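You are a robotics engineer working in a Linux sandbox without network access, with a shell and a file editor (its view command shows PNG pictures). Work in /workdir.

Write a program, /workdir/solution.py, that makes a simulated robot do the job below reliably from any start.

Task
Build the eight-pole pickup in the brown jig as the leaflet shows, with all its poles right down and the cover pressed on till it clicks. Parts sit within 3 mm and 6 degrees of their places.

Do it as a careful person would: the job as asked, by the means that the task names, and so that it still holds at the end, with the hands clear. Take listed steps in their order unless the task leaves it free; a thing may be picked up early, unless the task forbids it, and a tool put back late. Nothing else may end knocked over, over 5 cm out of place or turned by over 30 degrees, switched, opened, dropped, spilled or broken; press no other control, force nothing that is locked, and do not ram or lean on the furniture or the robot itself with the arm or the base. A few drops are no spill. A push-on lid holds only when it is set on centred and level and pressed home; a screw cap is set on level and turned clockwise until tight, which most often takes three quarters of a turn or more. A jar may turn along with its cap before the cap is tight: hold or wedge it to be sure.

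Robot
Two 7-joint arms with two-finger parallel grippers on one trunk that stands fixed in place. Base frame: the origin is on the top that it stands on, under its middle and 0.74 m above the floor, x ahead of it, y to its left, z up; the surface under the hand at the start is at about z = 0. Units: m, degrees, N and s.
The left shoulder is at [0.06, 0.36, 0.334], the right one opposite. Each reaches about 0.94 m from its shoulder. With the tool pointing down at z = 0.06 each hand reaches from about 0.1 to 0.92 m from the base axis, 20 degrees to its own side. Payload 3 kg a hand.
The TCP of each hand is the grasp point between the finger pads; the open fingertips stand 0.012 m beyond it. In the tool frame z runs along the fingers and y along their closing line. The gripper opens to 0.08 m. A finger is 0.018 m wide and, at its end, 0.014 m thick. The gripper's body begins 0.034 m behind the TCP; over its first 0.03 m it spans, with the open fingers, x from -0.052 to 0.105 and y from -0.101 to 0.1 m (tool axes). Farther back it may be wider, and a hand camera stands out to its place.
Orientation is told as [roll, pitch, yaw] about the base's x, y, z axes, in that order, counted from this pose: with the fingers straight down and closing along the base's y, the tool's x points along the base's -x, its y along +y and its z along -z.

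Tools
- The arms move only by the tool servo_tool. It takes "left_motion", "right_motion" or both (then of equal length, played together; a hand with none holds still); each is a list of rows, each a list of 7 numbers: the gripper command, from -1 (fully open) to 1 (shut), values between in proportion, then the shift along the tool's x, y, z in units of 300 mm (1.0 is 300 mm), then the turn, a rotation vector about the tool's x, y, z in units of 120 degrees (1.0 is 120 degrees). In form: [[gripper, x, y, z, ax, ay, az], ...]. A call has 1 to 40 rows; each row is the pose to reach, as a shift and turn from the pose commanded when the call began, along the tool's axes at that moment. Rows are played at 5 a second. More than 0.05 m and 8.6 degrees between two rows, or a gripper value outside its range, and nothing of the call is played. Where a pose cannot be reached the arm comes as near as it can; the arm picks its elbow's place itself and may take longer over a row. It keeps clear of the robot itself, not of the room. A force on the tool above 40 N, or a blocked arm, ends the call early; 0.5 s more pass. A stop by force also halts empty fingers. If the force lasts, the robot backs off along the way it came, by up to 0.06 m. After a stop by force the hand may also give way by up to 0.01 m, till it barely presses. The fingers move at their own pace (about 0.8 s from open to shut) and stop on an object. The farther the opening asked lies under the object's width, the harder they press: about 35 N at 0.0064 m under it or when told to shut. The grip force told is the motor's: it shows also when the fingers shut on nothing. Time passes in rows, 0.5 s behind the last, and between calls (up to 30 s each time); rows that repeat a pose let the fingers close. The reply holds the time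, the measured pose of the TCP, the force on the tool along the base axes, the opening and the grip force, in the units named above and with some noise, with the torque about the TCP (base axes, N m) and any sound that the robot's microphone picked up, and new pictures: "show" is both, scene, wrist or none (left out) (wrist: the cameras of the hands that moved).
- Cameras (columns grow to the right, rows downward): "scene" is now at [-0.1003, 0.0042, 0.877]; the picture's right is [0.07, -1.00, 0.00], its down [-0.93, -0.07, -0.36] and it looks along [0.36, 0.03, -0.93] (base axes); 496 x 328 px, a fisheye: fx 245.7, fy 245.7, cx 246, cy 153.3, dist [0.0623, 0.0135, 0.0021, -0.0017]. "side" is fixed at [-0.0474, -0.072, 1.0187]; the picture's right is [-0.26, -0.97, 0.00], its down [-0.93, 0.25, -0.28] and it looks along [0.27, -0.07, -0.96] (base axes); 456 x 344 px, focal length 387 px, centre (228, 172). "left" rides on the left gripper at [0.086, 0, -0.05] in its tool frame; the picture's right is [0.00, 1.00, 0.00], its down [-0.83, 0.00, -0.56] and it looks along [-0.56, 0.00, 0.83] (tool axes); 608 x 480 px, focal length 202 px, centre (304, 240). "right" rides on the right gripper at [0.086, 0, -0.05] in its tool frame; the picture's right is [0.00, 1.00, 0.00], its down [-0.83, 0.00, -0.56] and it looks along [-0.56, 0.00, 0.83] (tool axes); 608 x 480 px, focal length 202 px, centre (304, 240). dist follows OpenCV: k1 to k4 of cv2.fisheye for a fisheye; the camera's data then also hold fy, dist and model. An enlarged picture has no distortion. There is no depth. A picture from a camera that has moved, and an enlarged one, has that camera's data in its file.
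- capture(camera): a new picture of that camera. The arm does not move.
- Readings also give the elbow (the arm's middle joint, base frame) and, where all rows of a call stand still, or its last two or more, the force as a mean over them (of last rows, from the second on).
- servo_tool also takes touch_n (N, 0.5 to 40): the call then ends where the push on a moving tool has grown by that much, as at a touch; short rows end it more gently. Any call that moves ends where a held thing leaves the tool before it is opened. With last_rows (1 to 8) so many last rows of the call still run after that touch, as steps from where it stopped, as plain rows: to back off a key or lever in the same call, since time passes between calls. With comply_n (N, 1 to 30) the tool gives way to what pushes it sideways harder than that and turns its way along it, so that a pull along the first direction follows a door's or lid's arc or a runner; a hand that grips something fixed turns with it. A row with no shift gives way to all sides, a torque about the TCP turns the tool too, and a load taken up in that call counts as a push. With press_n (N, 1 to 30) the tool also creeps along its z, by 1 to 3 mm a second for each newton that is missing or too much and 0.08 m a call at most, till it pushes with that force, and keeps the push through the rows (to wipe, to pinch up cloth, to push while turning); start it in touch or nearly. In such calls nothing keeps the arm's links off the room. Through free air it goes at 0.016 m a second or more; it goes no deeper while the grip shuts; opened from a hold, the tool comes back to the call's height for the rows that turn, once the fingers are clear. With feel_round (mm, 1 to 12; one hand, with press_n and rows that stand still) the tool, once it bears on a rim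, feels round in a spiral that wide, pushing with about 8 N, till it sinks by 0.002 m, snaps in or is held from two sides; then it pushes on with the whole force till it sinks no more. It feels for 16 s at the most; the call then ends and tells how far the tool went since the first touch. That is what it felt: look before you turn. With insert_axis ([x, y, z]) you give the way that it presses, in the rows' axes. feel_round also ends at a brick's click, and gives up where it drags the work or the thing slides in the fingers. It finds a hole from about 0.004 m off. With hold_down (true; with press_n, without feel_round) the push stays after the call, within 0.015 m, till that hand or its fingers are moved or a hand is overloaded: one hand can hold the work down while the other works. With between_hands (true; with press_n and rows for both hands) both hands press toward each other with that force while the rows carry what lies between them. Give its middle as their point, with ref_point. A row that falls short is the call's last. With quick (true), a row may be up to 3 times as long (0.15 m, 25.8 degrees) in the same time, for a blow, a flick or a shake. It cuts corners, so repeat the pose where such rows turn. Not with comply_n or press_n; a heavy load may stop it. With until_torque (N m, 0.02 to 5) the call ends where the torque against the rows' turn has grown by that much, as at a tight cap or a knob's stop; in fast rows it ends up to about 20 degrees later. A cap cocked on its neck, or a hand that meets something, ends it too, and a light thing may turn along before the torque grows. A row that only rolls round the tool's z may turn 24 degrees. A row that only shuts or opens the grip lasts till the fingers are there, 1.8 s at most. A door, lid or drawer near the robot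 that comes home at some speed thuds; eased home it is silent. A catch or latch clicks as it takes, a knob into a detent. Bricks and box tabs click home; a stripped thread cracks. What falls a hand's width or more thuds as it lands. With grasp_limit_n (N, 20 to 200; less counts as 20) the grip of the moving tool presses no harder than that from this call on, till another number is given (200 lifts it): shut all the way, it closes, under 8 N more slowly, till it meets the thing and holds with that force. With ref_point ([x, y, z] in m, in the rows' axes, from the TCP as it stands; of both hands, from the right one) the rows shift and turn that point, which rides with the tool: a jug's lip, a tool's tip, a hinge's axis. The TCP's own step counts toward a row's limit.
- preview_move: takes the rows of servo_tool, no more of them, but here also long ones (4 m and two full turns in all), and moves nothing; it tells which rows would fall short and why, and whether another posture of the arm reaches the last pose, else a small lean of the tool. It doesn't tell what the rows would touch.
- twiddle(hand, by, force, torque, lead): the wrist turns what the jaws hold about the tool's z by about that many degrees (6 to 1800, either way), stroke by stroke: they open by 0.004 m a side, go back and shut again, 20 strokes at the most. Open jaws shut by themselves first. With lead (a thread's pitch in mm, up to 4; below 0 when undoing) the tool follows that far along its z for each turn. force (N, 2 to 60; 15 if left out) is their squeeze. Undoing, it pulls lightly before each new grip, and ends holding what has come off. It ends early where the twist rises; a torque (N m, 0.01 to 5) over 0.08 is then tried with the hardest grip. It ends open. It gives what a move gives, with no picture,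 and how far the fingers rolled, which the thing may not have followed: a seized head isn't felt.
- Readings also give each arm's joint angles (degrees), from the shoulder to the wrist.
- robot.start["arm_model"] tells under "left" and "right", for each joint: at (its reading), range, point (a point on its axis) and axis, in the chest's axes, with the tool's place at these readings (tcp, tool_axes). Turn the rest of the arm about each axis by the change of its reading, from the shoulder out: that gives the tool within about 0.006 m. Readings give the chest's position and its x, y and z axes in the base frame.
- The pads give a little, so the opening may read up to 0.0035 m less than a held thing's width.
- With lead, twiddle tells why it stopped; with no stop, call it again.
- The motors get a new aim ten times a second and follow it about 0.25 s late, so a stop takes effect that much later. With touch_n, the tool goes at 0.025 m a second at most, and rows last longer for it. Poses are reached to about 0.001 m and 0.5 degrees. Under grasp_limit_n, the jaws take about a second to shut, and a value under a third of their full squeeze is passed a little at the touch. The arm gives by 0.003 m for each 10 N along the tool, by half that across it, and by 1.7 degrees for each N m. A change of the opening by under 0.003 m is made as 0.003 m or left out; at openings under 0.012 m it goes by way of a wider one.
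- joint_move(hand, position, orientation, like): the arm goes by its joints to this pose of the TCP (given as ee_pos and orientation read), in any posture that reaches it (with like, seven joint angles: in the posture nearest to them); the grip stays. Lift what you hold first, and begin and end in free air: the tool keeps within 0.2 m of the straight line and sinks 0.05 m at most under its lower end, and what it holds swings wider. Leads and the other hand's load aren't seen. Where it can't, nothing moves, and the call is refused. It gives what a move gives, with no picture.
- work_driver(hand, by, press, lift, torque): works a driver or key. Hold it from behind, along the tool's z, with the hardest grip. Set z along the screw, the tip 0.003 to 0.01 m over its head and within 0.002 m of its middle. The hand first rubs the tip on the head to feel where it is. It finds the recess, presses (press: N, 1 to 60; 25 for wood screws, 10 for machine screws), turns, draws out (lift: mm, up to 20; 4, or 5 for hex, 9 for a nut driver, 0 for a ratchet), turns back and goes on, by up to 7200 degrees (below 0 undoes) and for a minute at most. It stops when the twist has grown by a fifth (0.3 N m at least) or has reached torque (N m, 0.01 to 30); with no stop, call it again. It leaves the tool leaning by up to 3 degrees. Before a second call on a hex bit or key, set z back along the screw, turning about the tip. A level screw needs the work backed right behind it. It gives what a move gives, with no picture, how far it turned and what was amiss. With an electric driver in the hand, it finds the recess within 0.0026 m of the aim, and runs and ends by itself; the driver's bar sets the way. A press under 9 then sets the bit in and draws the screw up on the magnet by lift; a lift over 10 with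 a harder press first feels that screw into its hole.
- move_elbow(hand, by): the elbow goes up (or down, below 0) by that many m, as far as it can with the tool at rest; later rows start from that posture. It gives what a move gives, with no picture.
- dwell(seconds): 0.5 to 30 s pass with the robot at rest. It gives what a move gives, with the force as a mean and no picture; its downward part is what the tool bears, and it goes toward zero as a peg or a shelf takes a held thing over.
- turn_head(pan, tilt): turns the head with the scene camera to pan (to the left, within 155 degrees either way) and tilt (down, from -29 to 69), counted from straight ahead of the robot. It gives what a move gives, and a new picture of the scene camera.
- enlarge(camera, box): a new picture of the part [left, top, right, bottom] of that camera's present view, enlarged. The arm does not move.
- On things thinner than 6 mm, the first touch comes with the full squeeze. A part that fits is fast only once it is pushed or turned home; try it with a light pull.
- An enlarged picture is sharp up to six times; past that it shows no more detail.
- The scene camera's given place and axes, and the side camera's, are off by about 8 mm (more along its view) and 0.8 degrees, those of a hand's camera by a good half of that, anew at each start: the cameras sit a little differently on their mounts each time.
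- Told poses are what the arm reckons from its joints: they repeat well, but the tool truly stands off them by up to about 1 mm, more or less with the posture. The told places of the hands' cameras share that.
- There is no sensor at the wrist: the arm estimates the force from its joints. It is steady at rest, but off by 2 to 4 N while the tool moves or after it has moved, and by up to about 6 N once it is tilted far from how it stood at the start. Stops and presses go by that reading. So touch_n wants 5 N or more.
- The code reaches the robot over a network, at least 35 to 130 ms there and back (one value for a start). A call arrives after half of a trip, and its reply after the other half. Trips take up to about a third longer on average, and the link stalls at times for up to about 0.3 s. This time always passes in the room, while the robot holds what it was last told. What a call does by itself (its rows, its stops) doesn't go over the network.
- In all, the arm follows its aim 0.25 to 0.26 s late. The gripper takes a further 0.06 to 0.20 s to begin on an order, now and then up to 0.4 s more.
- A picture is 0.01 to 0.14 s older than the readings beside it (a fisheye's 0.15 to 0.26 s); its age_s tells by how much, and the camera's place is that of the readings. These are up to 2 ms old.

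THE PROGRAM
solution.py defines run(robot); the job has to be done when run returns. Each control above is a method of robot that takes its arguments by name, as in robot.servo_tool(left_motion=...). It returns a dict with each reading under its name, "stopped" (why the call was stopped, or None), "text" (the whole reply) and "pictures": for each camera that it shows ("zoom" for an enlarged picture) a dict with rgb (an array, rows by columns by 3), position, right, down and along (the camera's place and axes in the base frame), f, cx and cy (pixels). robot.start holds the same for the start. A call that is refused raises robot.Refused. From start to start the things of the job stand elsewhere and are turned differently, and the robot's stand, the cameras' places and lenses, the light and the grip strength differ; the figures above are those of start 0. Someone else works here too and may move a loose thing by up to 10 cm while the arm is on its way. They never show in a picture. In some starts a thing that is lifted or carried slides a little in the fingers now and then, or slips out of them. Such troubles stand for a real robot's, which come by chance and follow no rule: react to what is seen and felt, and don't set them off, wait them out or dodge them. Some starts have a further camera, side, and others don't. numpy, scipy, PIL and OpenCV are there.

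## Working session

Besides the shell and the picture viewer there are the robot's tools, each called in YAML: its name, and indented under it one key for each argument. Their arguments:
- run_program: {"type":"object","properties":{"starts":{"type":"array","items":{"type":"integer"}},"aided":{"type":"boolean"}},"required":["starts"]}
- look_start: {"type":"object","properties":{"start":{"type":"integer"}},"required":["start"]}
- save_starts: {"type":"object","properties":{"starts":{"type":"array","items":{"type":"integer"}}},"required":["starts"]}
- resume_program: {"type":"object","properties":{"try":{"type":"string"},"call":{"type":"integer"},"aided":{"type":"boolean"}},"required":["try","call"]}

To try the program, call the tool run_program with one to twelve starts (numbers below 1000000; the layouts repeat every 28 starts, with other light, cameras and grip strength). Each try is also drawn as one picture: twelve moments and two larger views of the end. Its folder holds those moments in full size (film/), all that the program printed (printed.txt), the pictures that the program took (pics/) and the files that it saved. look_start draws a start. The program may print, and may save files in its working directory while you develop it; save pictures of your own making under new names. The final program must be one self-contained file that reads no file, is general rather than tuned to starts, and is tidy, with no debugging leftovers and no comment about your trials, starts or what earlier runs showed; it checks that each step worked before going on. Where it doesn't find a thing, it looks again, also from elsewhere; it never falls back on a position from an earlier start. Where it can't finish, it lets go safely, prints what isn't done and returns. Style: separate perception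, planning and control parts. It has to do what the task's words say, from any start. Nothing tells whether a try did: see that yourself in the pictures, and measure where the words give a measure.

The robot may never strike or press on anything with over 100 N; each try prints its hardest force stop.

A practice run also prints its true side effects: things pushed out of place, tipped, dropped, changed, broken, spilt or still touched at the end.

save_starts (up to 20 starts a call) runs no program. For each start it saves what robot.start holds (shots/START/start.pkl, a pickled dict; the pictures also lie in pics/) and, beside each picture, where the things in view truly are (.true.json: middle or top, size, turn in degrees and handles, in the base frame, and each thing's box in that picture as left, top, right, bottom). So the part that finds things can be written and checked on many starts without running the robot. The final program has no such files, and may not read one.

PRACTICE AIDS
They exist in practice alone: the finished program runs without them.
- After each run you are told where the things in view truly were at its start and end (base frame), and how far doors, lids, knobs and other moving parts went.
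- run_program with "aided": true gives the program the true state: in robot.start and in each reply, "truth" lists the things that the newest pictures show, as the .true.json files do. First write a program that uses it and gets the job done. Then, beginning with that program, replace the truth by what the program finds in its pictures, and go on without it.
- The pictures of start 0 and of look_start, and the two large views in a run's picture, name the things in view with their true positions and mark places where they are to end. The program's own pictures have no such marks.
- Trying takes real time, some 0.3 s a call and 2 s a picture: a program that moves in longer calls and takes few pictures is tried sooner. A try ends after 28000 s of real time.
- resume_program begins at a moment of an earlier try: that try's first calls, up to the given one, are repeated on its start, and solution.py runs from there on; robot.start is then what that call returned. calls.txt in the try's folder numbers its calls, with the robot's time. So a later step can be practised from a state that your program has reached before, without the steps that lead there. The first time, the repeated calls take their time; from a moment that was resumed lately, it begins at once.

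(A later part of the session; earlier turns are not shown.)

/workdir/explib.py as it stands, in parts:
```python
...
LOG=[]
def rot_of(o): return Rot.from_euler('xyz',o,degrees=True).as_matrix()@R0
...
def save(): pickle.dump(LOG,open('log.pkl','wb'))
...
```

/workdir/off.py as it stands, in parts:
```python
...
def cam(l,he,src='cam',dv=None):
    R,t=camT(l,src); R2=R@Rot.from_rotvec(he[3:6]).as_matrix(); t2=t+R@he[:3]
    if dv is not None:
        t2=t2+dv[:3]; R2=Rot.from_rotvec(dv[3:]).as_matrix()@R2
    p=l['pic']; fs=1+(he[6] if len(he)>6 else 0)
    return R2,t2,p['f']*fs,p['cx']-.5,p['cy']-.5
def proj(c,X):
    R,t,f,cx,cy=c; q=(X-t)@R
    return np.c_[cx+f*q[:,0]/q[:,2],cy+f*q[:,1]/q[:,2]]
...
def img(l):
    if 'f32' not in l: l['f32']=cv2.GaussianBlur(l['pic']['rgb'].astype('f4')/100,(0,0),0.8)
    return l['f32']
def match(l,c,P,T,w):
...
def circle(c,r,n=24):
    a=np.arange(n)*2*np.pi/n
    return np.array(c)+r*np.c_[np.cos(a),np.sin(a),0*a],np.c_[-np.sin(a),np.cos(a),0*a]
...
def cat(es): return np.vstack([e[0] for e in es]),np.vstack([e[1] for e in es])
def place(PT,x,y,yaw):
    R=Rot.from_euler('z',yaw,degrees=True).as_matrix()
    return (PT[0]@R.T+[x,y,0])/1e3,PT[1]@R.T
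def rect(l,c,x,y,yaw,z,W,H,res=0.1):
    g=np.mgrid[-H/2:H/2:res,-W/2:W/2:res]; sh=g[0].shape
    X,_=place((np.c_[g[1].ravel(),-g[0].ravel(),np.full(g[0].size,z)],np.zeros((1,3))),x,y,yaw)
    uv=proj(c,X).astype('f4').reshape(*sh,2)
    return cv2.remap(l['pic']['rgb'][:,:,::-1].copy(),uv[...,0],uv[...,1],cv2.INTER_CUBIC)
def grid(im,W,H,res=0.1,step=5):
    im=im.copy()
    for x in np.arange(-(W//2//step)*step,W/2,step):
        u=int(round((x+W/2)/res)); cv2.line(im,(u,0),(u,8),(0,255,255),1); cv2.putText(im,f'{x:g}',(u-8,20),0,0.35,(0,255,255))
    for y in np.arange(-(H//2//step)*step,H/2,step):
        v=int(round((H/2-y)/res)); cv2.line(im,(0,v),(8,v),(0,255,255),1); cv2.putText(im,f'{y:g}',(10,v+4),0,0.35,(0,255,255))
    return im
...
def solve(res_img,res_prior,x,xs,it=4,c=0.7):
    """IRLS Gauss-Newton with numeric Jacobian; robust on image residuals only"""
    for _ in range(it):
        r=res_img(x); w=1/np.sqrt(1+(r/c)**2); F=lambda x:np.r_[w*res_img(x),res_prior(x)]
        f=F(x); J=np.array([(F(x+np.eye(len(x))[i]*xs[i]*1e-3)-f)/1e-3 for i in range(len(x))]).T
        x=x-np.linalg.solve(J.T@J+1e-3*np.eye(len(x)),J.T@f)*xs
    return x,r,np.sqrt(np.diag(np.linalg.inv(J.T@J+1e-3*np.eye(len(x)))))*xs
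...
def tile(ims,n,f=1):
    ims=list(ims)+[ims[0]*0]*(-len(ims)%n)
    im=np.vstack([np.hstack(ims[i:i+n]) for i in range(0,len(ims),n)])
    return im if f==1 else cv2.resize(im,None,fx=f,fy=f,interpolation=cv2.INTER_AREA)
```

View /workdir/v/t.png

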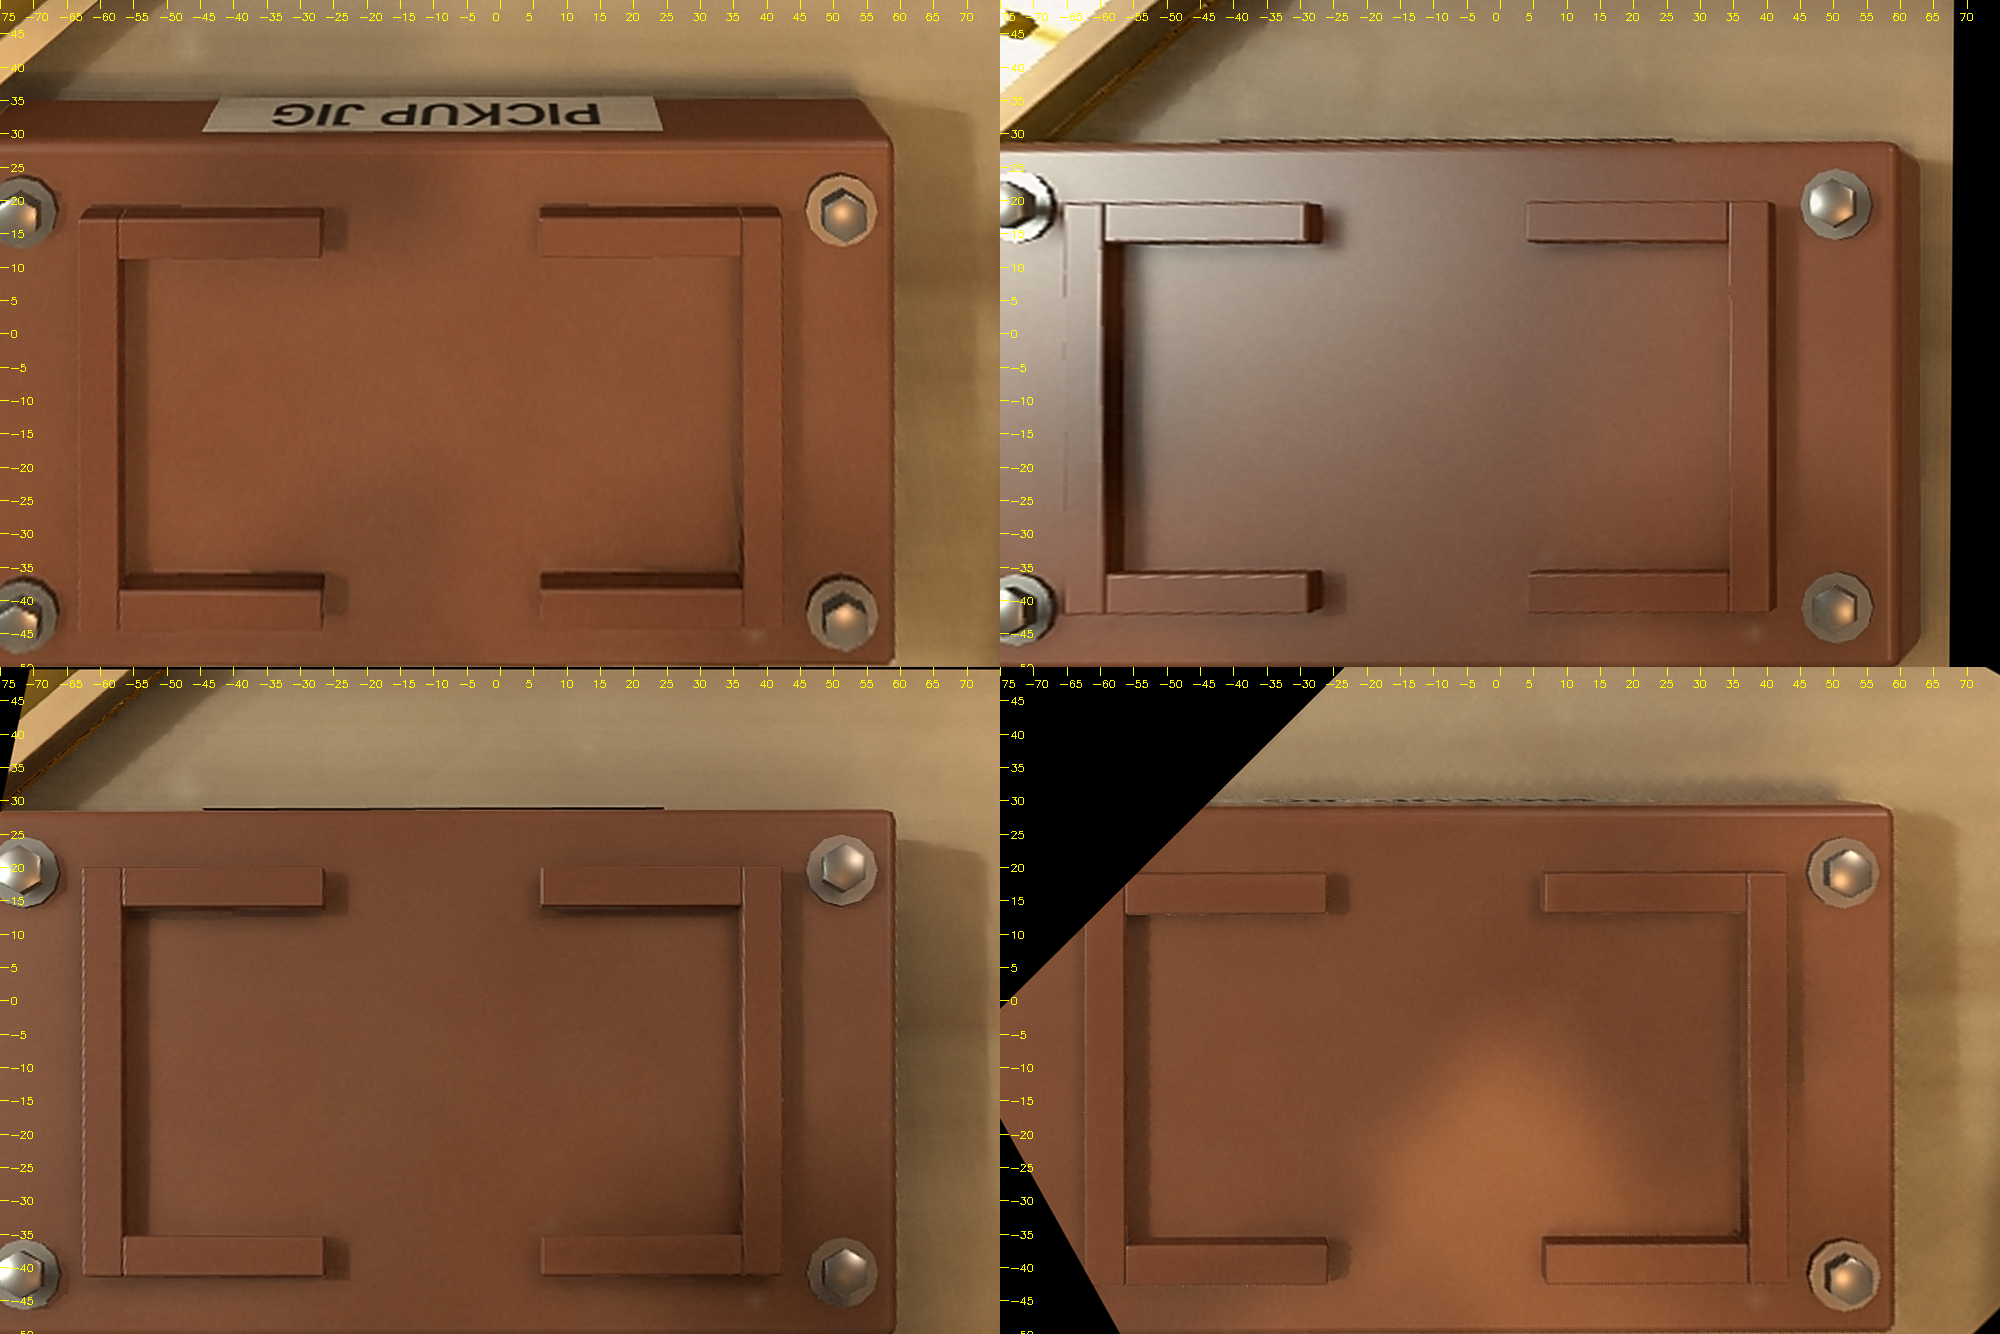

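View /workdir/v/t2.png

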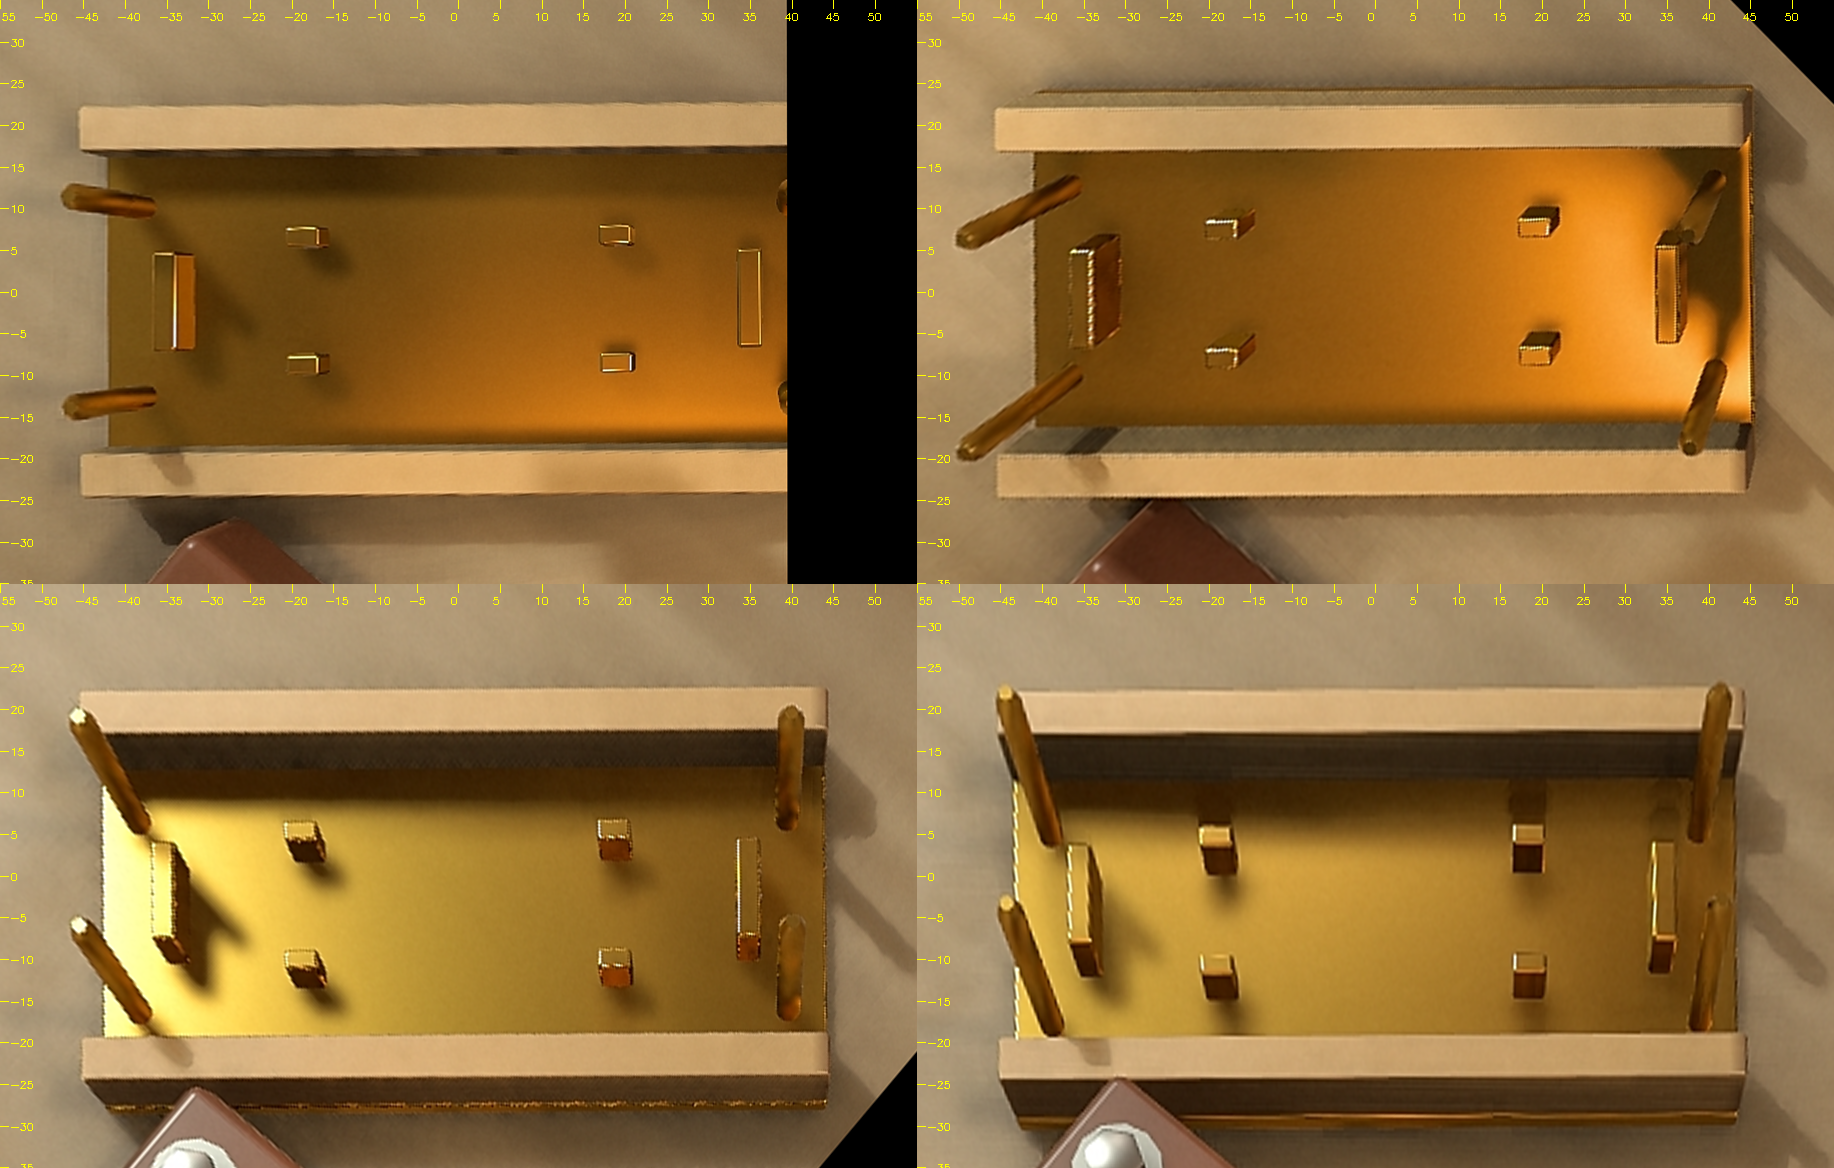

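```bash
cd /workdir; cat > c.py <<'E'
from off import *
L=pickle.load(open('runs/005_start0/log.pkl','rb'))
he=np.load('/tmp/he2_cam.npy'); he[6]=0; dv=np.array([0.0003,-0.0013,-0.00137,0,0,0])
V=[l for l in L if l['tag']=='coil']
ims=[grid(rect(V[k],cam(V[k],he,'cam',dv),225,-43,2,12,105,45,.12),105,45,.12) for k in range(4)]
ims=[np.clip(255*(i/255.)**0.6,0,255).astype('u1') for i in ims]
V=[l for l in L if l['tag']=='magnet']
ims+=[grid(rect(V[k],cam(V[k],he,'cam',dv),143,-117,-122,6,105,45,.12),105,45,.12) for k in (1,2)]
V=[l for l in L if l['tag']=='pole']
p=np.hstack([l['pic']['rgb'][52:427,85:522,::-1] for l in V]); t=tile(ims,2)
cv2.imwrite('v/t.png',np.vstack([t,cv2.resize(p,(t.shape[1],375))]))
E
python3 c.py
```

```text
(no output)
```

View /workdir/v/t.png

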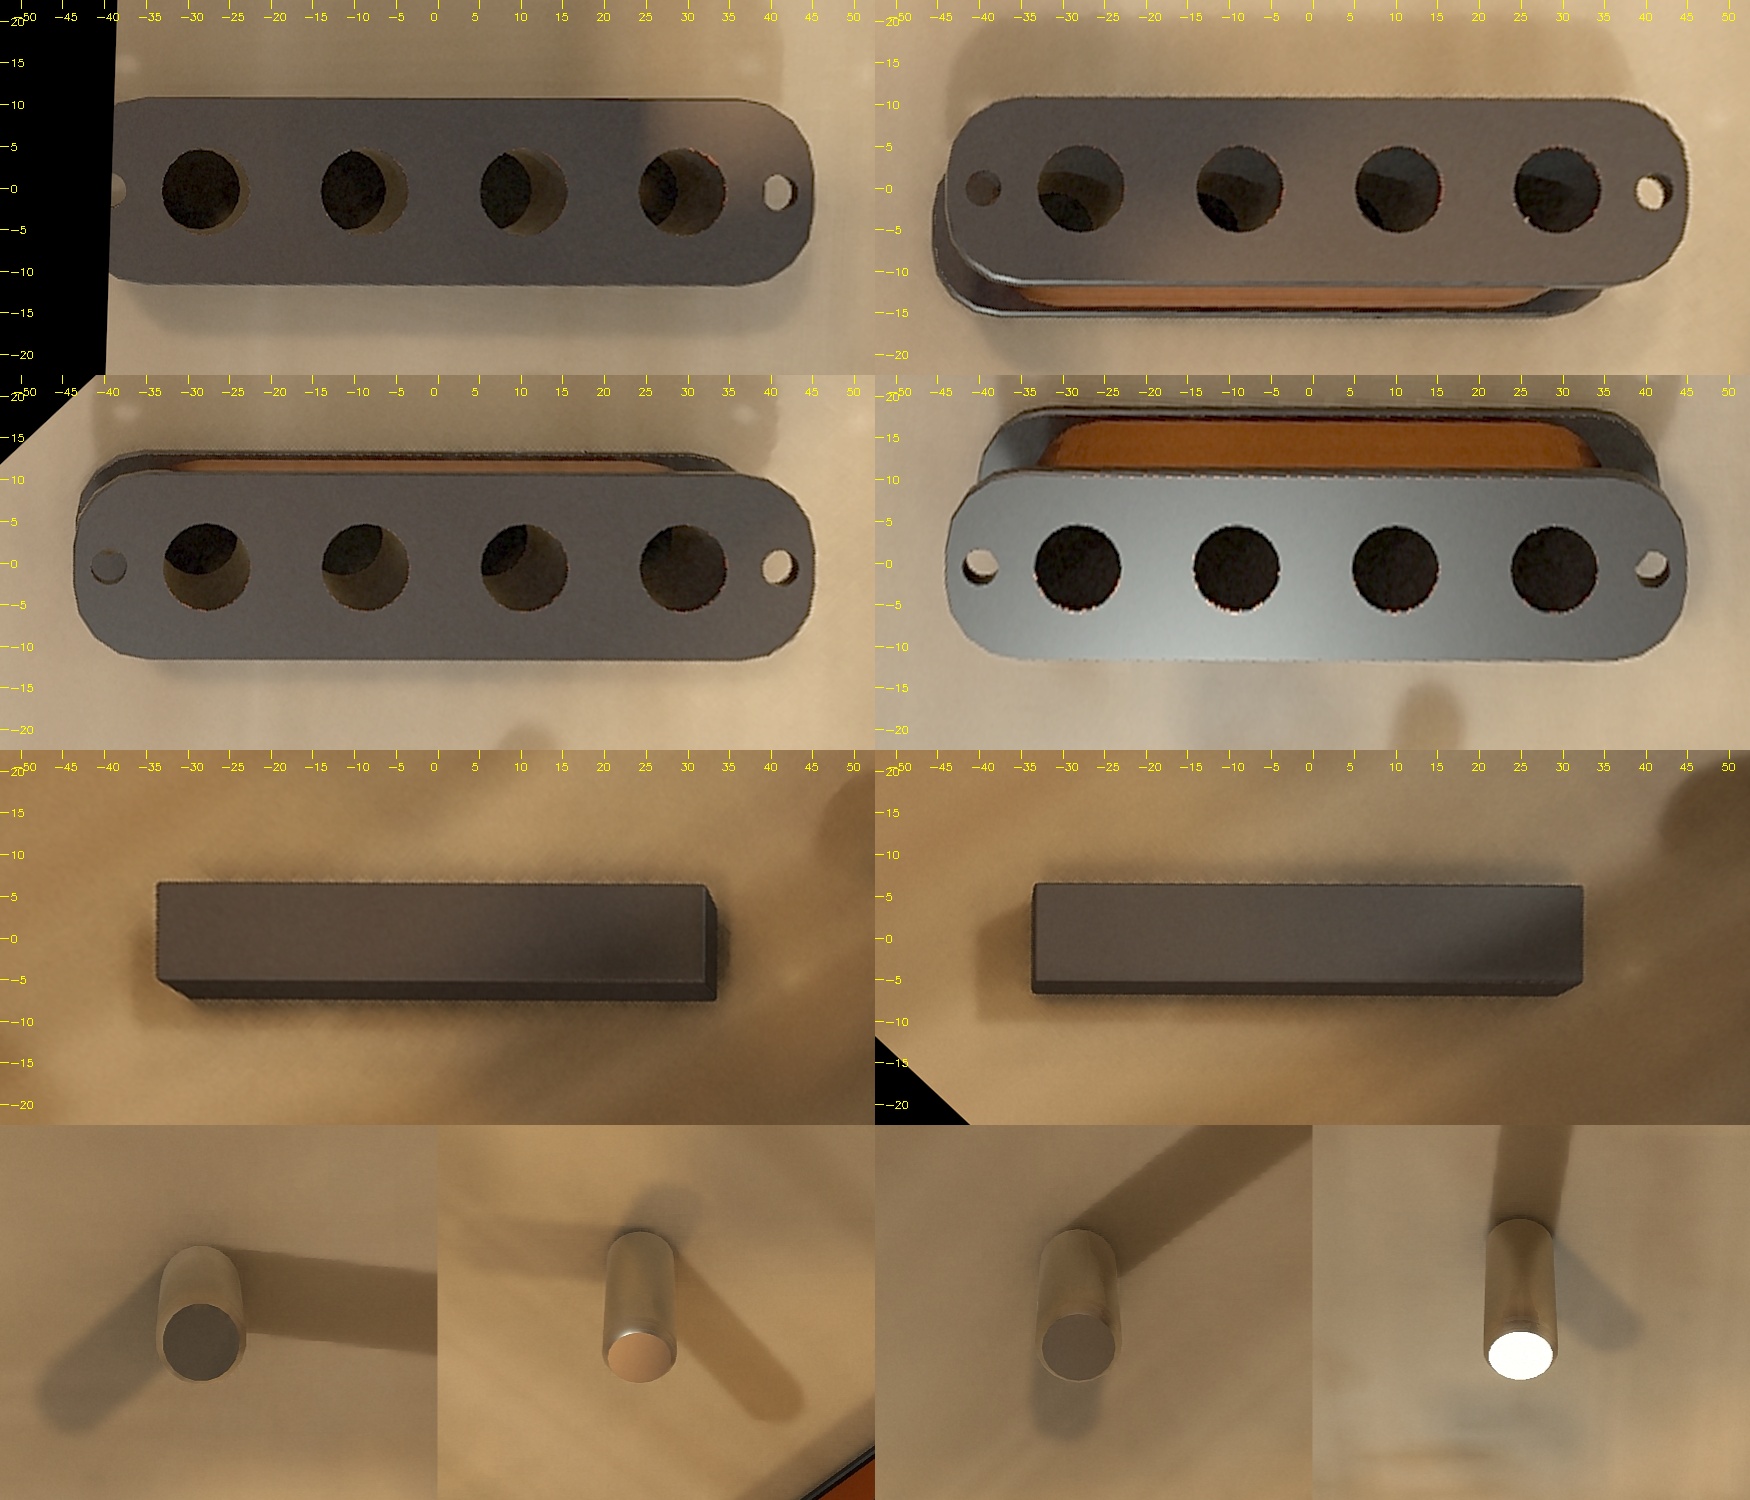

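```bash
cd /workdir; cat >> explib.py <<'E'
class Arm:
    def __init__(s,robot,hand):
        s.r=robot; s.h=hand; st=robot.start; s.p=np.array(st[hand+'_ee_pos']); s.R=rot_of(st[hand+'_orientation']); s.st=st; s.g=-1
    def go(s,p,o,hold=1,step=0.04,g=None,**kw):
        if g is not None: s.g=g
        Rb=rot_of(o) if len(np.shape(o))==1 else o; d=s.R.T@(np.array(p)-s.p); w=Rot.from_matrix(s.R.T@Rb).as_rotvec()
        n=int(max(np.linalg.norm(d)/step,np.degrees(np.linalg.norm(w))/7))+1
        rows=[[s.g,*(d*k/n/0.3),*(np.degrees(w)*k/n/120)] for k in range(1,n+1)]
        rows+=[rows[-1]]*hold
        st=s.r.servo_tool(**{s.h+'_motion':rows},**kw); s.st=st
        err=(st[s.h+'_ee_pos']-np.array(p))*1000
        print(s.h,np.round(p,4),'err',np.round(err,1),st[s.h+'_orientation'],st[s.h+'_joint angles'],st[s.h+'_contact_force'],st[s.h+'_grip_width'],st['stopped'],st['clock'],[l for l in st['text'].split('\n') if 'sound' in l or 'micro' in l or 'short' in l])
        s.p=np.array(p,float); s.R=Rb
        if st['stopped'] or np.linalg.norm(err)>3: s.p=np.array(st[s.h+'_ee_pos']); s.R=rot_of(st[s.h+'_orientation'])
        return st
    def zoom(s,P,k,tag): return zoom(s.r,s.st,s.h,P,k,tag)
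    def box(s,box,tag):
        z=s.r.enlarge(camera=s.h,box=box)
        LOG.append(dict(tag=tag,hand=s.h,st={k:v for k,v in s.st.items() if k!='pictures'},pic=z['pictures']['zoom'],truth=z.get('truth')))
def look_R(P,R,dist,el):
    v=R@np.array([-np.sin(np.radians(el)),0,np.cos(np.radians(el))])
    return np.array(P)-v*dist-R@[0.086,0,-0.05]
E
cat explib.py > solution.py; cat >> solution.py <<'E'
def run(robot):
    A={h:Arm(robot,h) for h in ('left','right')}
    C=[t for t in robot.start['truth'] if 'cover' in t['name']][0]['centre']; C=[C[0],C[1],0.016]
    for h in ('left','right'):
        a=A[h]
        a.go([0.36,-0.1,0.30],[0,0,0])
        for roll,pitch,yaw,dist,el in [(0,0,0,.17,15),(0,0,0,.2,40),(0,25,0,.2,10),(0,-20,0,.19,5),(25,0,0,.19,20),(-25,0,0,.19,20),(0,0,-60,.18,25),(0,25,-90,.2,30),(0,-20,-90,.19,10),(0,0,45,.18,25)]:
            if h=='right': yaw=-yaw
            R=rot_of([roll,pitch,yaw])
            a.go(look_R(C,R,dist,el),R,hold=2); a.zoom(C,3.5,'cover')
        a.go([0.3,-0.1,0.2],[0,0,0])
        for g,box in ((-1,[139,215,469,475]),(-0.3,[169,250,439,463]),(0.4,[189,280,419,462]),(1,[199,285,409,451])):
            a.go(a.p,a.R,g=g,hold=6); a.box(box,'finger')
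        a.go([0.36,-0.1,0.30],[0,0,0],g=-1)
        if h=='left': a.go([0.3,0.4,0.35],[0,0,0])
    # look at the left hand from the right one and from the head
    A['left'].go([0.42,0.2,0.33],[0,0,0])
    A['right'].go([0.36,-0.15,0.40],[0,-56,90]); A['right'].zoom([0.42,0.2,0.42],2,'hand')
    A['left'].go([0.42,0.2,0.33],[0,0,-90]); A['right'].zoom([0.42,0.2,0.42],2,'hand')
    LOG[-1]['left']=A['left'].st['left_ee_pos']
    save()
E
```

```text
(no output)
```

run_program:
  starts: [0,4]
  aided: true

```text
start 0: the program ran to its end; ended at 93 s after 68 calls; force stops 0; side effects: none; picture: runs/007_start0/film.png
truly, at the start (base frame, m): brass baseplate middle [0.246, -0.26, 0.009], turned 130.0 degrees; flat ceramic magnet middle [0.143, -0.117, 0.003], turned -122.0 degrees; wound copper coil middle [0.225, -0.043, 0.006], turned 2.0 degrees; wound copper coil middle [0.111, -0.219, 0.006], turned 71.0 degrees; steel pole piece middle [0.341, -0.415, 0.012], turned -29.0 degrees; steel pole piece middle [0.435, -0.035, 0.012], turned -109.0 degrees; steel pole piece middle [0.454, -0.104, 0.012], turned 95.0 degrees; steel pole piece middle [0.281, -0.369, 0.012], turned 123.0 degrees; steel pole piece middle [0.346, -0.313, 0.012], turned 35.0 degrees; steel pole piece middle [0.389, -0.189, 0.012], turned -40.0 degrees; cream pickup cover middle [0.34, -0.066, 0.008], turned -6.0 degrees; boxed tuner set middle [0.3, -0.575, 0.017], turned -90.0 degrees; pickup leaflet middle [0.581, -0.15, 0.133], turned -90.0 degrees; carton leaflet middle [0.504, -0.72, 0.133], turned -90.0 degrees; boxed knob set middle [0.3, -0.7, 0.015], turned -90.0 degrees; boxed pickup middle [0.225, -0.46, 0.018], turned 0.0 degrees
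truly, at the end (base frame, m): brass baseplate middle [0.246, -0.26, 0.009], turned 130.0 degrees; flat ceramic magnet middle [0.143, -0.117, 0.003], turned -122.0 degrees; wound copper coil middle [0.225, -0.043, 0.006], turned 2.0 degrees; wound copper coil middle [0.111, -0.219, 0.006], turned 71.0 degrees; steel pole piece middle [0.435, -0.035, 0.012], turned -109.0 degrees; steel pole piece middle [0.454, -0.104, 0.012], turned 95.0 degrees; cream pickup cover middle [0.34, -0.066, 0.008], turned -6.0 degrees; teal guitar body middle [0.346, 0.221, 0.035], turned -90.0 degrees; hardware leaflet middle [0.614, 0.38, 0.133], turned -90.0 degrees; pickup leaflet middle [0.581, -0.15, 0.133], turned -90.0 degrees
truly, parts that move: brown shipping carton left top flap turns from 90 (shut) to 0 (open) degrees: 0 at the start, 0 to 0 on the way, 0 at the end
 -0.066   0.1275] err [-0.3  0.7 -0.2] [-0.1, 25.1, 0.2] [-18.5, 30.8, 52.6, 123.7, -12.0, 59.0, 42.5] [0.4, 0.3, -0.7] 0.08 None 51.7 []
right [ 0.3576 -0.066   0.1706] err [-0.4  0.2 -0.2] [-0.1, -20.1, -0.2] [-16.7, -18.3, 69.7, 161.1, 3.9, 13.4, 50.4] [-0.5, 0.6, -1.5] 0.08 None 54.1 []
right [ 0.361  -0.1203  0.1325] err [0.2 0.5 0.4] [24.9, -0.1, 0.1] [21.5, -4.1, 18.9, 160.0, 71.5, 21.2, -26.9] [-0.3, 0.5, -2.7] 0.08 None 56.1 []
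right [ 0.361  -0.0117  0.1325] err [-0.2 -0.   0. ] [-25.1, -0.1, -0.1] [28.9, 16.3, 25.2, 129.4, -24.7, 59.7, 71.7] [0.3, -1.4, -1.3] 0.08 None 58.7 []
right [ 0.345  -0.0574  0.1291] err [0.1 0.3 0.1] [-0.3, -0.3, 60.0] [15.9, 1.3, 30.6, 153.7, -2.1, 24.8, -11.6] [0.4, 1.1, -1.0] 0.08 None 61.7 []
right [ 0.34   -0.0266  0.1336] err [ 0.3 -0.1  0.1] [0.1, 24.9, 90.0] [22.6, 13.4, 31.9, 134.2, -24.7, 58.3, -17.2] [0.2, 0.3, -0.5] 0.08 None 63.9 []
right [ 0.34   -0.0631  0.163 ] err [0.  0.3 0.3] [-0.4, -19.8, 90.2] [25.2, -7.7, 24.5, 159.2, 52.9, 19.6, -89.2] [-0.4, -1.7, -2.5] 0.08 None 66.3 []
right [ 0.347  -0.073   0.1291] err [-0.2  0.5 -0.4] [0.0, 0.3, -44.9] [-3.6, 0.0, 48.7, 155.2, 0.5, 24.8, 89.5] [-0.7, -0.2, -1.3] 0.08 None 71.3 []
right [ 0.3 -0.1  0.2] err [-0.2  0.2 -0.1] [0.3, 0.0, 0.0] [13.2, -25.5, 38.2, 162.1, 24.3, 40.9, 29.8] [0.8, -0.3, -0.5] 0.08 None 73.5 []
right [ 0.3 -0.1  0.2] err [-0.2  0.2 -0.1] [0.2, 0.0, -0.1] [13.1, -25.5, 38.3, 162.1, 24.3, 40.9, 29.9] [0.8, -0.3, -0.5] 0.08 None 75.4 []
right [ 0.3 -0.1  0.2] err [-0.2  0.2 -0.1] [0.2, 0.0, -0.1] [13.1, -25.5, 38.3, 162.1, 24.3, 40.9, 29.9] [0.8, -0.4, -0.4] 0.0518 None 77.6 []
right [ 0.3 -0.1  0.2] err [-0.2  0.2 -0.1] [0.2, 0.0, -0.1] [13.1, -25.5, 38.3, 162.1, 24.3, 40.9, 29.9] [0.8, -0.4, -0.6] 0.024 None 80.0 []
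right [ 0.3 -0.1  0.2] err [-0.2  0.2 -0.1] [0.2, 0.0, -0.1] [13.1, -25.5, 38.3, 162.1, 24.3, 40.9, 29.9] [0.8, -0.4, -0.4] 0.0 None 82.4 []
right [ 0.36 -0.1   0.3 ] err [ 0.  -0.3  0.2] [0.0, -0.2, 0.0] [8.3, -28.4, 31.5, 148.2, 17.0, 57.6, 27.3] [-0.6, -0.3, -1.5] 0.0794 None 83.8 []
left [0.42 0.2  0.33] err [-0.3 -0.3 -0.3] [0.2, -0.1, 0.1] [37.2, -27.6, -12.2, 146.2, -6.7, 60.9, 29.7] [-0.8, -0.9, 0.4] 0.0797 None 85.7 []
right [ 0.36 -0.15  0.4 ] err [ 0.   0.5 -0.2] [-0.2, -56.2, 90.0] [48.9, -52.7, -29.0, 162.3, 38.6, 45.5, -87.8] [-0.1, -0.1, -1.2] 0.0794 None 89.5 []
left [0.42 0.2  0.33] err [-0.4  0.   0. ] [0.1, -0.1, -90.0] [55.0, -30.8, -28.7, 145.8, -16.1, 62.6, -52.7] [-1.2, -2.1, 0.9] 0.0797 None 92.9 []

start 4: the program ran to its end; ended at 96 s after 68 calls; force stops 0; side effects: none; picture: runs/007_start4/film.png
truly, at the start (base frame, m): brass baseplate middle [0.242, -0.058, 0.009], turned 90.0 degrees; flat ceramic magnet middle [0.107, -0.237, 0.003], turned 37.0 degrees; wound copper coil middle [0.082, -0.135, 0.006], turned 75.0 degrees; wound copper coil middle [0.447, -0.131, 0.006], turned -87.0 degrees; steel pole piece middle [0.164, -0.098, 0.012], turned 34.0 degrees; steel pole piece middle [0.403, -0.36, 0.012], turned 23.0 degrees; steel pole piece middle [0.307, -0.34, 0.012], turned 38.0 degrees; steel pole piece middle [0.379, -0.225, 0.012], turned 154.0 degrees; steel pole piece middle [0.245, -0.273, 0.012], turned 132.0 degrees; steel pole piece middle [0.216, -0.161, 0.012], turned 177.0 degrees; steel pole piece middle [0.244, -0.211, 0.012], turned 175.0 degrees; steel pole piece middle [0.366, -0.288, 0.012], turned -95.0 degrees; cream pickup cover middle [0.357, -0.063, 0.008], turned 115.0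 degrees; pickup leaflet middle [0.585, -0.16, 0.133], turned -90.0 degrees; boxed pickup middle [0.225, -0.46, 0.018], turned 0.0 degrees; boxed tuner set middle [0.3, -0.575, 0.017], turned -90.0 degrees
truly, at the end (base frame, m): brass baseplate middle [0.242, -0.058, 0.009], turned 90.0 degrees; flat ceramic magnet middle [0.107, -0.237, 0.003], turned 37.0 degrees; wound copper coil middle [0.082, -0.135, 0.006], turned 75.0 degrees; wound copper coil middle [0.447, -0.131, 0.006], turned -87.0 degrees; steel pole piece middle [0.403, -0.36, 0.012], turned 23.0 degrees; steel pole piece middle [0.307, -0.34, 0.012], turned 38.0 degrees; steel pole piece middle [0.379, -0.225, 0.012], turned 154.0 degrees; steel pole piece middle [0.366, -0.288, 0.012], turned -95.0 degrees; cream pickup cover middle [0.357, -0.063, 0.008], turned 115.0 degrees; teal guitar body middle [0.346, 0.221, 0.035], turned -90.0 degrees; hardware leaflet middle [0.614, 0.38, 0.133], turned -90.0 degrees; pickup leaflet middle [0.585, -0.16, 0.133], turned -90.0 degrees
75] err [-0.2 -0.2 -0. ] [0.0, 24.9, -0.2] [18.1, 21.8, 14.5, 120.6, 9.1, 59.8, 26.7] [-2.0, 0.3, -0.9] 0.0799 None 52.8 []
right [ 0.3746 -0.063   0.1706] err [ 0.1  0.  -0. ] [0.0, -19.9, -0.2] [24.4, -5.5, 18.0, 156.3, -40.4, 18.2, 80.2] [1.5, 0.9, 0.9] 0.0799 None 55.3 []
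right [ 0.378  -0.1173  0.1325] err [-0.1  0.   0.1] [24.9, -0.1, 0.0] [51.6, -2.0, -13.0, 157.8, 67.7, 20.3, -25.2] [-1.7, 0.4, -0.5] 0.0799 None 57.6 []
right [ 0.378  -0.0087  0.1325] err [-0.5  0.1  0.4] [-25.0, -0.1, -0.1] [65.9, 16.6, -13.4, 127.7, -13.4, 56.9, 61.9] [0.0, 0.0, -1.6] 0.0799 None 60.3 []
right [ 0.362  -0.0544  0.1291] err [-0.4  0.3  0.1] [0.0, -0.2, 59.9] [53.3, 3.0, -7.8, 151.1, 1.1, 25.7, -15.4] [0.4, 1.2, -1.0] 0.0799 None 63.5 []
right [ 0.357  -0.0236  0.1336] err [0.  0.2 0.3] [0.1, 24.9, 90.0] [57.6, 12.9, -4.2, 132.5, -16.4, 56.2, -25.0] [-1.0, -0.3, -1.0] 0.0799 None 65.8 []
right [ 0.357  -0.0601  0.163 ] err [-0.2 -0.   0. ] [0.1, -19.9, 89.9] [55.2, -5.3, -8.5, 157.4, 44.9, 18.2, -84.9] [-1.1, 1.2, -0.9] 0.0799 None 68.3 []
right [ 0.364  -0.07    0.1291] err [-0.4  0.5 -0. ] [-0.1, 0.0, -44.9] [38.4, 1.8, 5.2, 152.7, -0.3, 25.6, 88.8] [1.0, 0.4, 0.6] 0.0799 None 73.4 []
right [ 0.3 -0.1  0.2] err [-0.6  0.  -0.1] [0.0, -0.2, -0.2] [48.2, -21.0, -0.9, 163.0, -0.8, 37.8, 48.1] [0.2, -0.2, -1.3] 0.0799 None 75.8 []
right [ 0.3 -0.1  0.2] err [-0.5  0.  -0.2] [0.0, -0.2, -0.3] [48.2, -21.0, -0.9, 163.0, -0.8, 37.9, 48.2] [0.1, -0.2, -1.2] 0.0799 None 77.8 []
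right [ 0.3 -0.1  0.2] err [-0.5  0.  -0.2] [0.0, -0.2, 0.2] [48.3, -21.0, -1.0, 163.0, -0.8, 37.9, 47.7] [0.3, 0.6, -2.0] 0.0518 None 80.3 []
right [ 0.3 -0.1  0.2] err [-0.5  0.  -0.3] [0.0, -0.2, 0.2] [48.3, -20.9, -1.0, 163.0, -0.8, 37.8, 47.7] [0.3, 0.7, -2.0] 0.0241 None 82.6 []
right [ 0.3 -0.1  0.2] err [-0.5  0.  -0.3] [0.0, -0.2, 0.2] [48.3, -20.9, -1.0, 163.0, -0.8, 37.8, 47.7] [0.3, 0.7, -2.0] 0.0 None 85.1 []
right [ 0.36 -0.1   0.3 ] err [-0.4 -0.3  0.4] [0.0, 0.0, 0.1] [46.5, -24.4, -5.4, 148.6, -2.8, 55.7, 43.0] [-0.4, 0.5, -1.9] 0.0799 None 86.7 []
left [0.42 0.2  0.33] err [-0.4 -0.2 -0.4] [0.1, -0.1, -0.1] [42.7, -28.2, -17.4, 146.2, -9.4, 61.3, 31.7] [3.1, 0.0, -1.2] 0.0799 None 88.7 []
right [ 0.36 -0.15  0.4 ] err [-0.6  0.3 -0.9] [-0.2, -56.1, 90.2] [72.7, -72.3, -54.2, 164.5, -8.6, 37.6, -54.2] [-1.3, 0.3, -2.1] 0.0799 None 92.5 []
left [0.42 0.2  0.33] err [-0.5 -0.2 -0.4] [0.1, 0.0, -90.0] [60.1, -32.3, -33.2, 145.7, -19.1, 63.5, -50.0] [0.3, 0.0, 1.4] 0.0799 None 96.0 []
```

```bash
cd /workdir; cat > c.py <<'E'
from off import *
L=pickle.load(open('runs/007_start0/log.pkl','rb'))
F=[l['pic']['rgb'][:,:,::-1] for l in L if l['tag']=='finger']
H=[l['pic']['rgb'][::-1,::-1,::-1] for l in L if l['tag']=='hand']
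print([f.shape for f in F])
F=[cv2.resize(f,(608,480)) for f in F]
cv2.imwrite('v/t.png',tile([F[0],F[2],F[3],F[5]]+H,3))
E
python3 c.py
```

```text
[(480, 608, 3), (480, 608, 3), (480, 608, 3), (480, 608, 3), (480, 608, 3), (480, 608, 3), (480, 608, 3), (480, 608, 3)]
```

View /workdir/v/t.png

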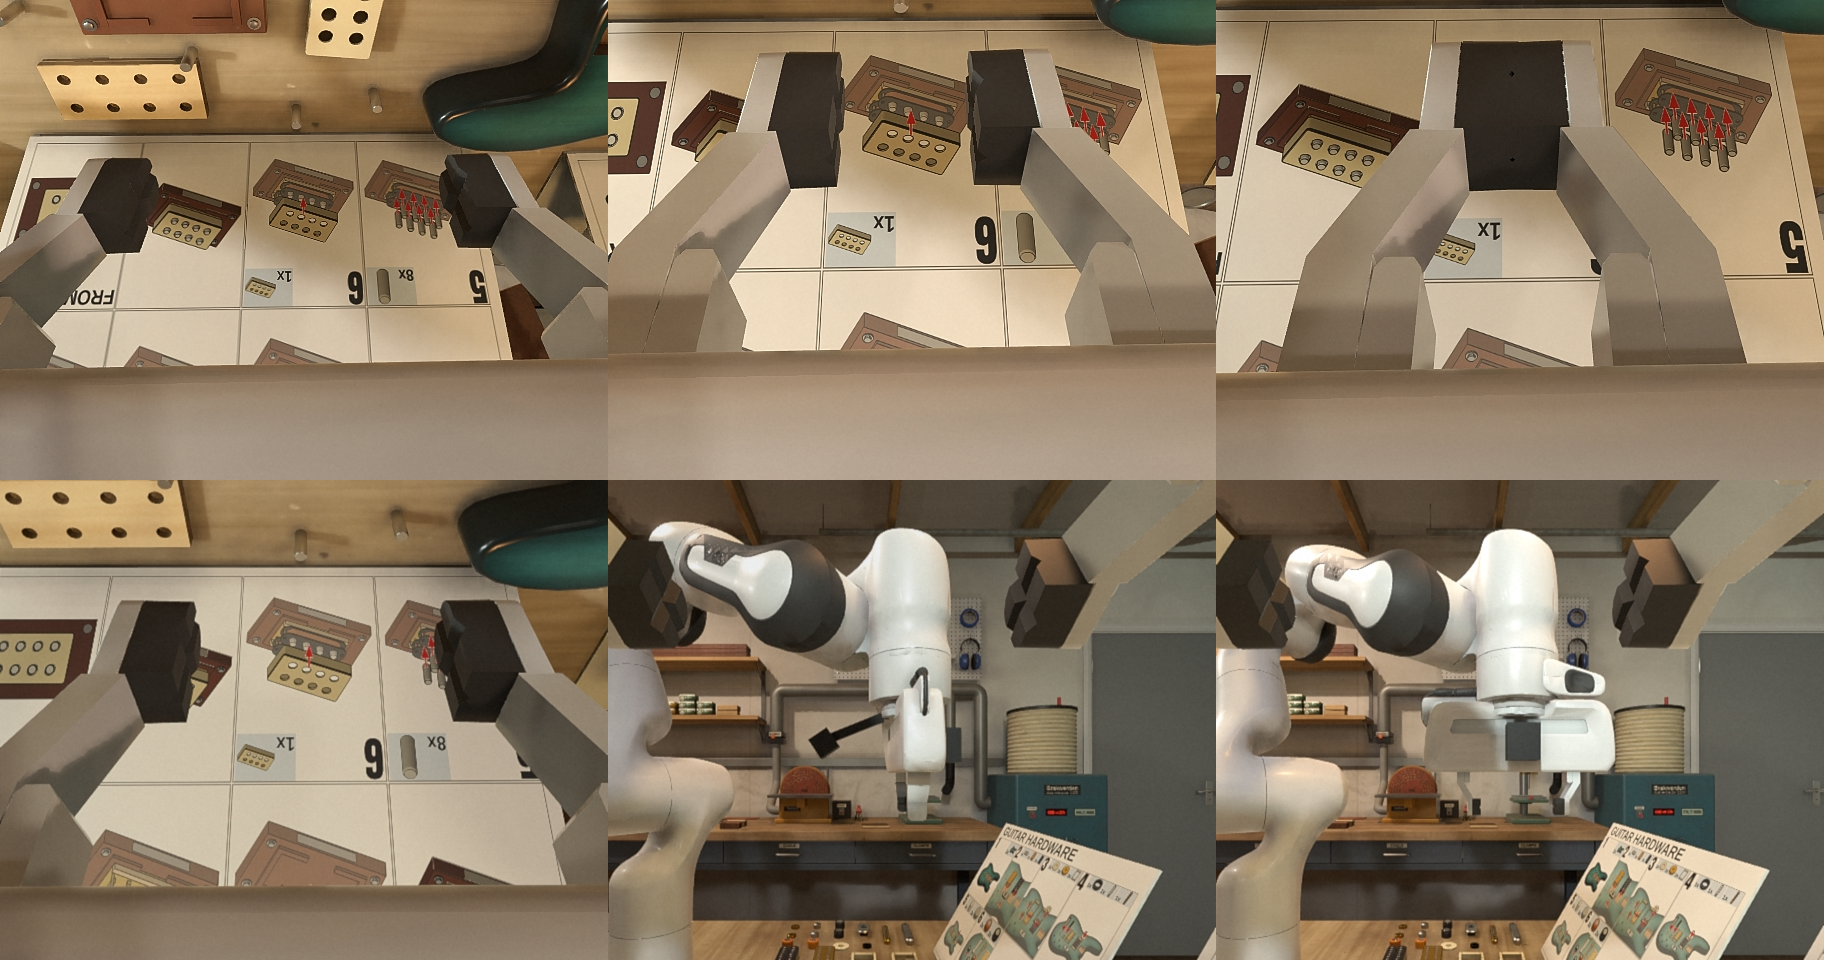

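```bash
cd /workdir; cat > b.py <<'E'
from off import *
import json
def cover(p):
    return place(cat([circle([i*19,j*11.8,p[3]],5.7) for i in (-1.5,-.5,.5,1.5) for j in (-1,1)]),*p[:3])
out={}
for s,pc0 in ((0,[340,-66,-5.7,16]),(4,[357,-63,115,16])):
  L=pickle.load(open(f'runs/007_start{s}/log.pkl','rb'))
  for h in ('left','right'):
   V=[l for l in L if l['tag']=='cover' and l['hand']==h]
   M0=[]
   for l in V:
        c=cam(l,np.zeros(6),'tcp'); best=None; G=np.minimum(img(l).sum(2),np.percentile(img(l).sum(2),75))
        P0,T0=cover(np.array(pc0)); ctr=P0.reshape(8,-1,3).mean(1).repeat(24,0)
        for dx in np.arange(-10,10,.5):
            for dy in np.arange(-10,10,.5):
                d=np.array([dx,dy,0])/1e3
                u=proj(c,ctr+(P0-ctr)*.9+d); v=proj(c,ctr+(P0-ctr)*1.1+d); sc=(map_coordinates(G,v.T[::-1],order=1,mode='nearest')-map_coordinates(G,u.T[::-1],order=1,mode='nearest')).sum()
                if best is None or sc>best[0]: best=(sc,d)
        M0.append(match(l,c,P0+best[1],T0,4))
   for src in ('cam','tcp'):
    x=np.r_[np.zeros(6),pc0,np.zeros(6*len(V))]; M=M0
    C=lambda x,k: cam(V[k],x[:6],src,x[10+6*k:16+6*k])
    def res(x):
        P,_=cover(x[6:10])
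        return np.concatenate([(((proj(C(x,k),P)-m)*n).sum(1))[ok] for k,(m,n,ok,g) in enumerate(M)])
    pri=lambda x:(x[10:].reshape(-1,6)/([1.5e-4]*3+[3e-4]*3)).ravel()
    for w,cc in ((3,20),(3,2),(2,.7),(2,.5)):
        x,r,sd=solve(res,pri,x,np.r_[[1e-3]*6,[1]*4,[1e-3]*(6*len(V))],it=3,c=cc)
        M=[match(l,C(x,k),*cover(x[6:10]),w) for k,l in enumerate(V)]
    print(s,h,src,'he',x[:3]*1e3,np.degrees(x[3:6]),'cover',x[6:10],round(np.median(abs(r)),3),round((pri(x)**2).sum(),1),'dv',x[10:].reshape(-1,6)[:,:3].std(0)*1e3)
    out[s,h,src]=x[:6]
pickle.dump(out,open('/tmp/he.pkl','wb'))
E
time python3 b.py
```

```text
0 left cam he [ 0.575  2.359 -3.168] [0.199 0.632 0.503] cover [339.982 -64.57   -5.64   16.144] 0.122 6.1 dv [0.088 0.038 0.055]
0 left tcp he [ 0.708  2.449 -3.677] [0.184 0.578 0.575] cover [340.035 -65.815  -5.731  15.706] 0.119 8.5 dv [0.091 0.074 0.055]
0 right cam he [-3.394  1.725  1.627] [ 0.091  0.205 -0.012] cover [338.583 -65.323  -5.676  15.68 ] 0.321 7.9 dv [0.081 0.074 0.062]
0 right tcp he [-3.229  1.431  0.988] [-0.001  0.123  0.042] cover [339.585 -65.833  -5.76   15.531] 0.323 10.7 dv [0.108 0.086 0.047]
4 left cam he [-1.217 -0.278 -4.626] [0.407 0.133 0.081] cover [358.302 -62.859 114.896  15.786] 0.533 13.2 dv [0.111 0.095 0.067]
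4 left tcp he [-0.865 -0.531 -5.   ] [0.382 0.045 0.081] cover [357.104 -63.413 114.851  15.133] 0.537 15.0 dv [0.132 0.076 0.079]
4 right cam he [-4.48  -5.272 -1.648] [-0.439  0.21   0.553] cover [357.09  -62.19  114.849  15.542] 0.475 10.2 dv [0.116 0.066 0.052]
4 right tcp he [-4.788 -4.998 -2.069] [-0.369  0.332  0.455] cover [357.031 -63.258 114.984  15.317] 0.473 14.7 dv [0.095 0.129 0.061]
real	0m22.539s
user	0m31.815s
sys	0m0.272s
```

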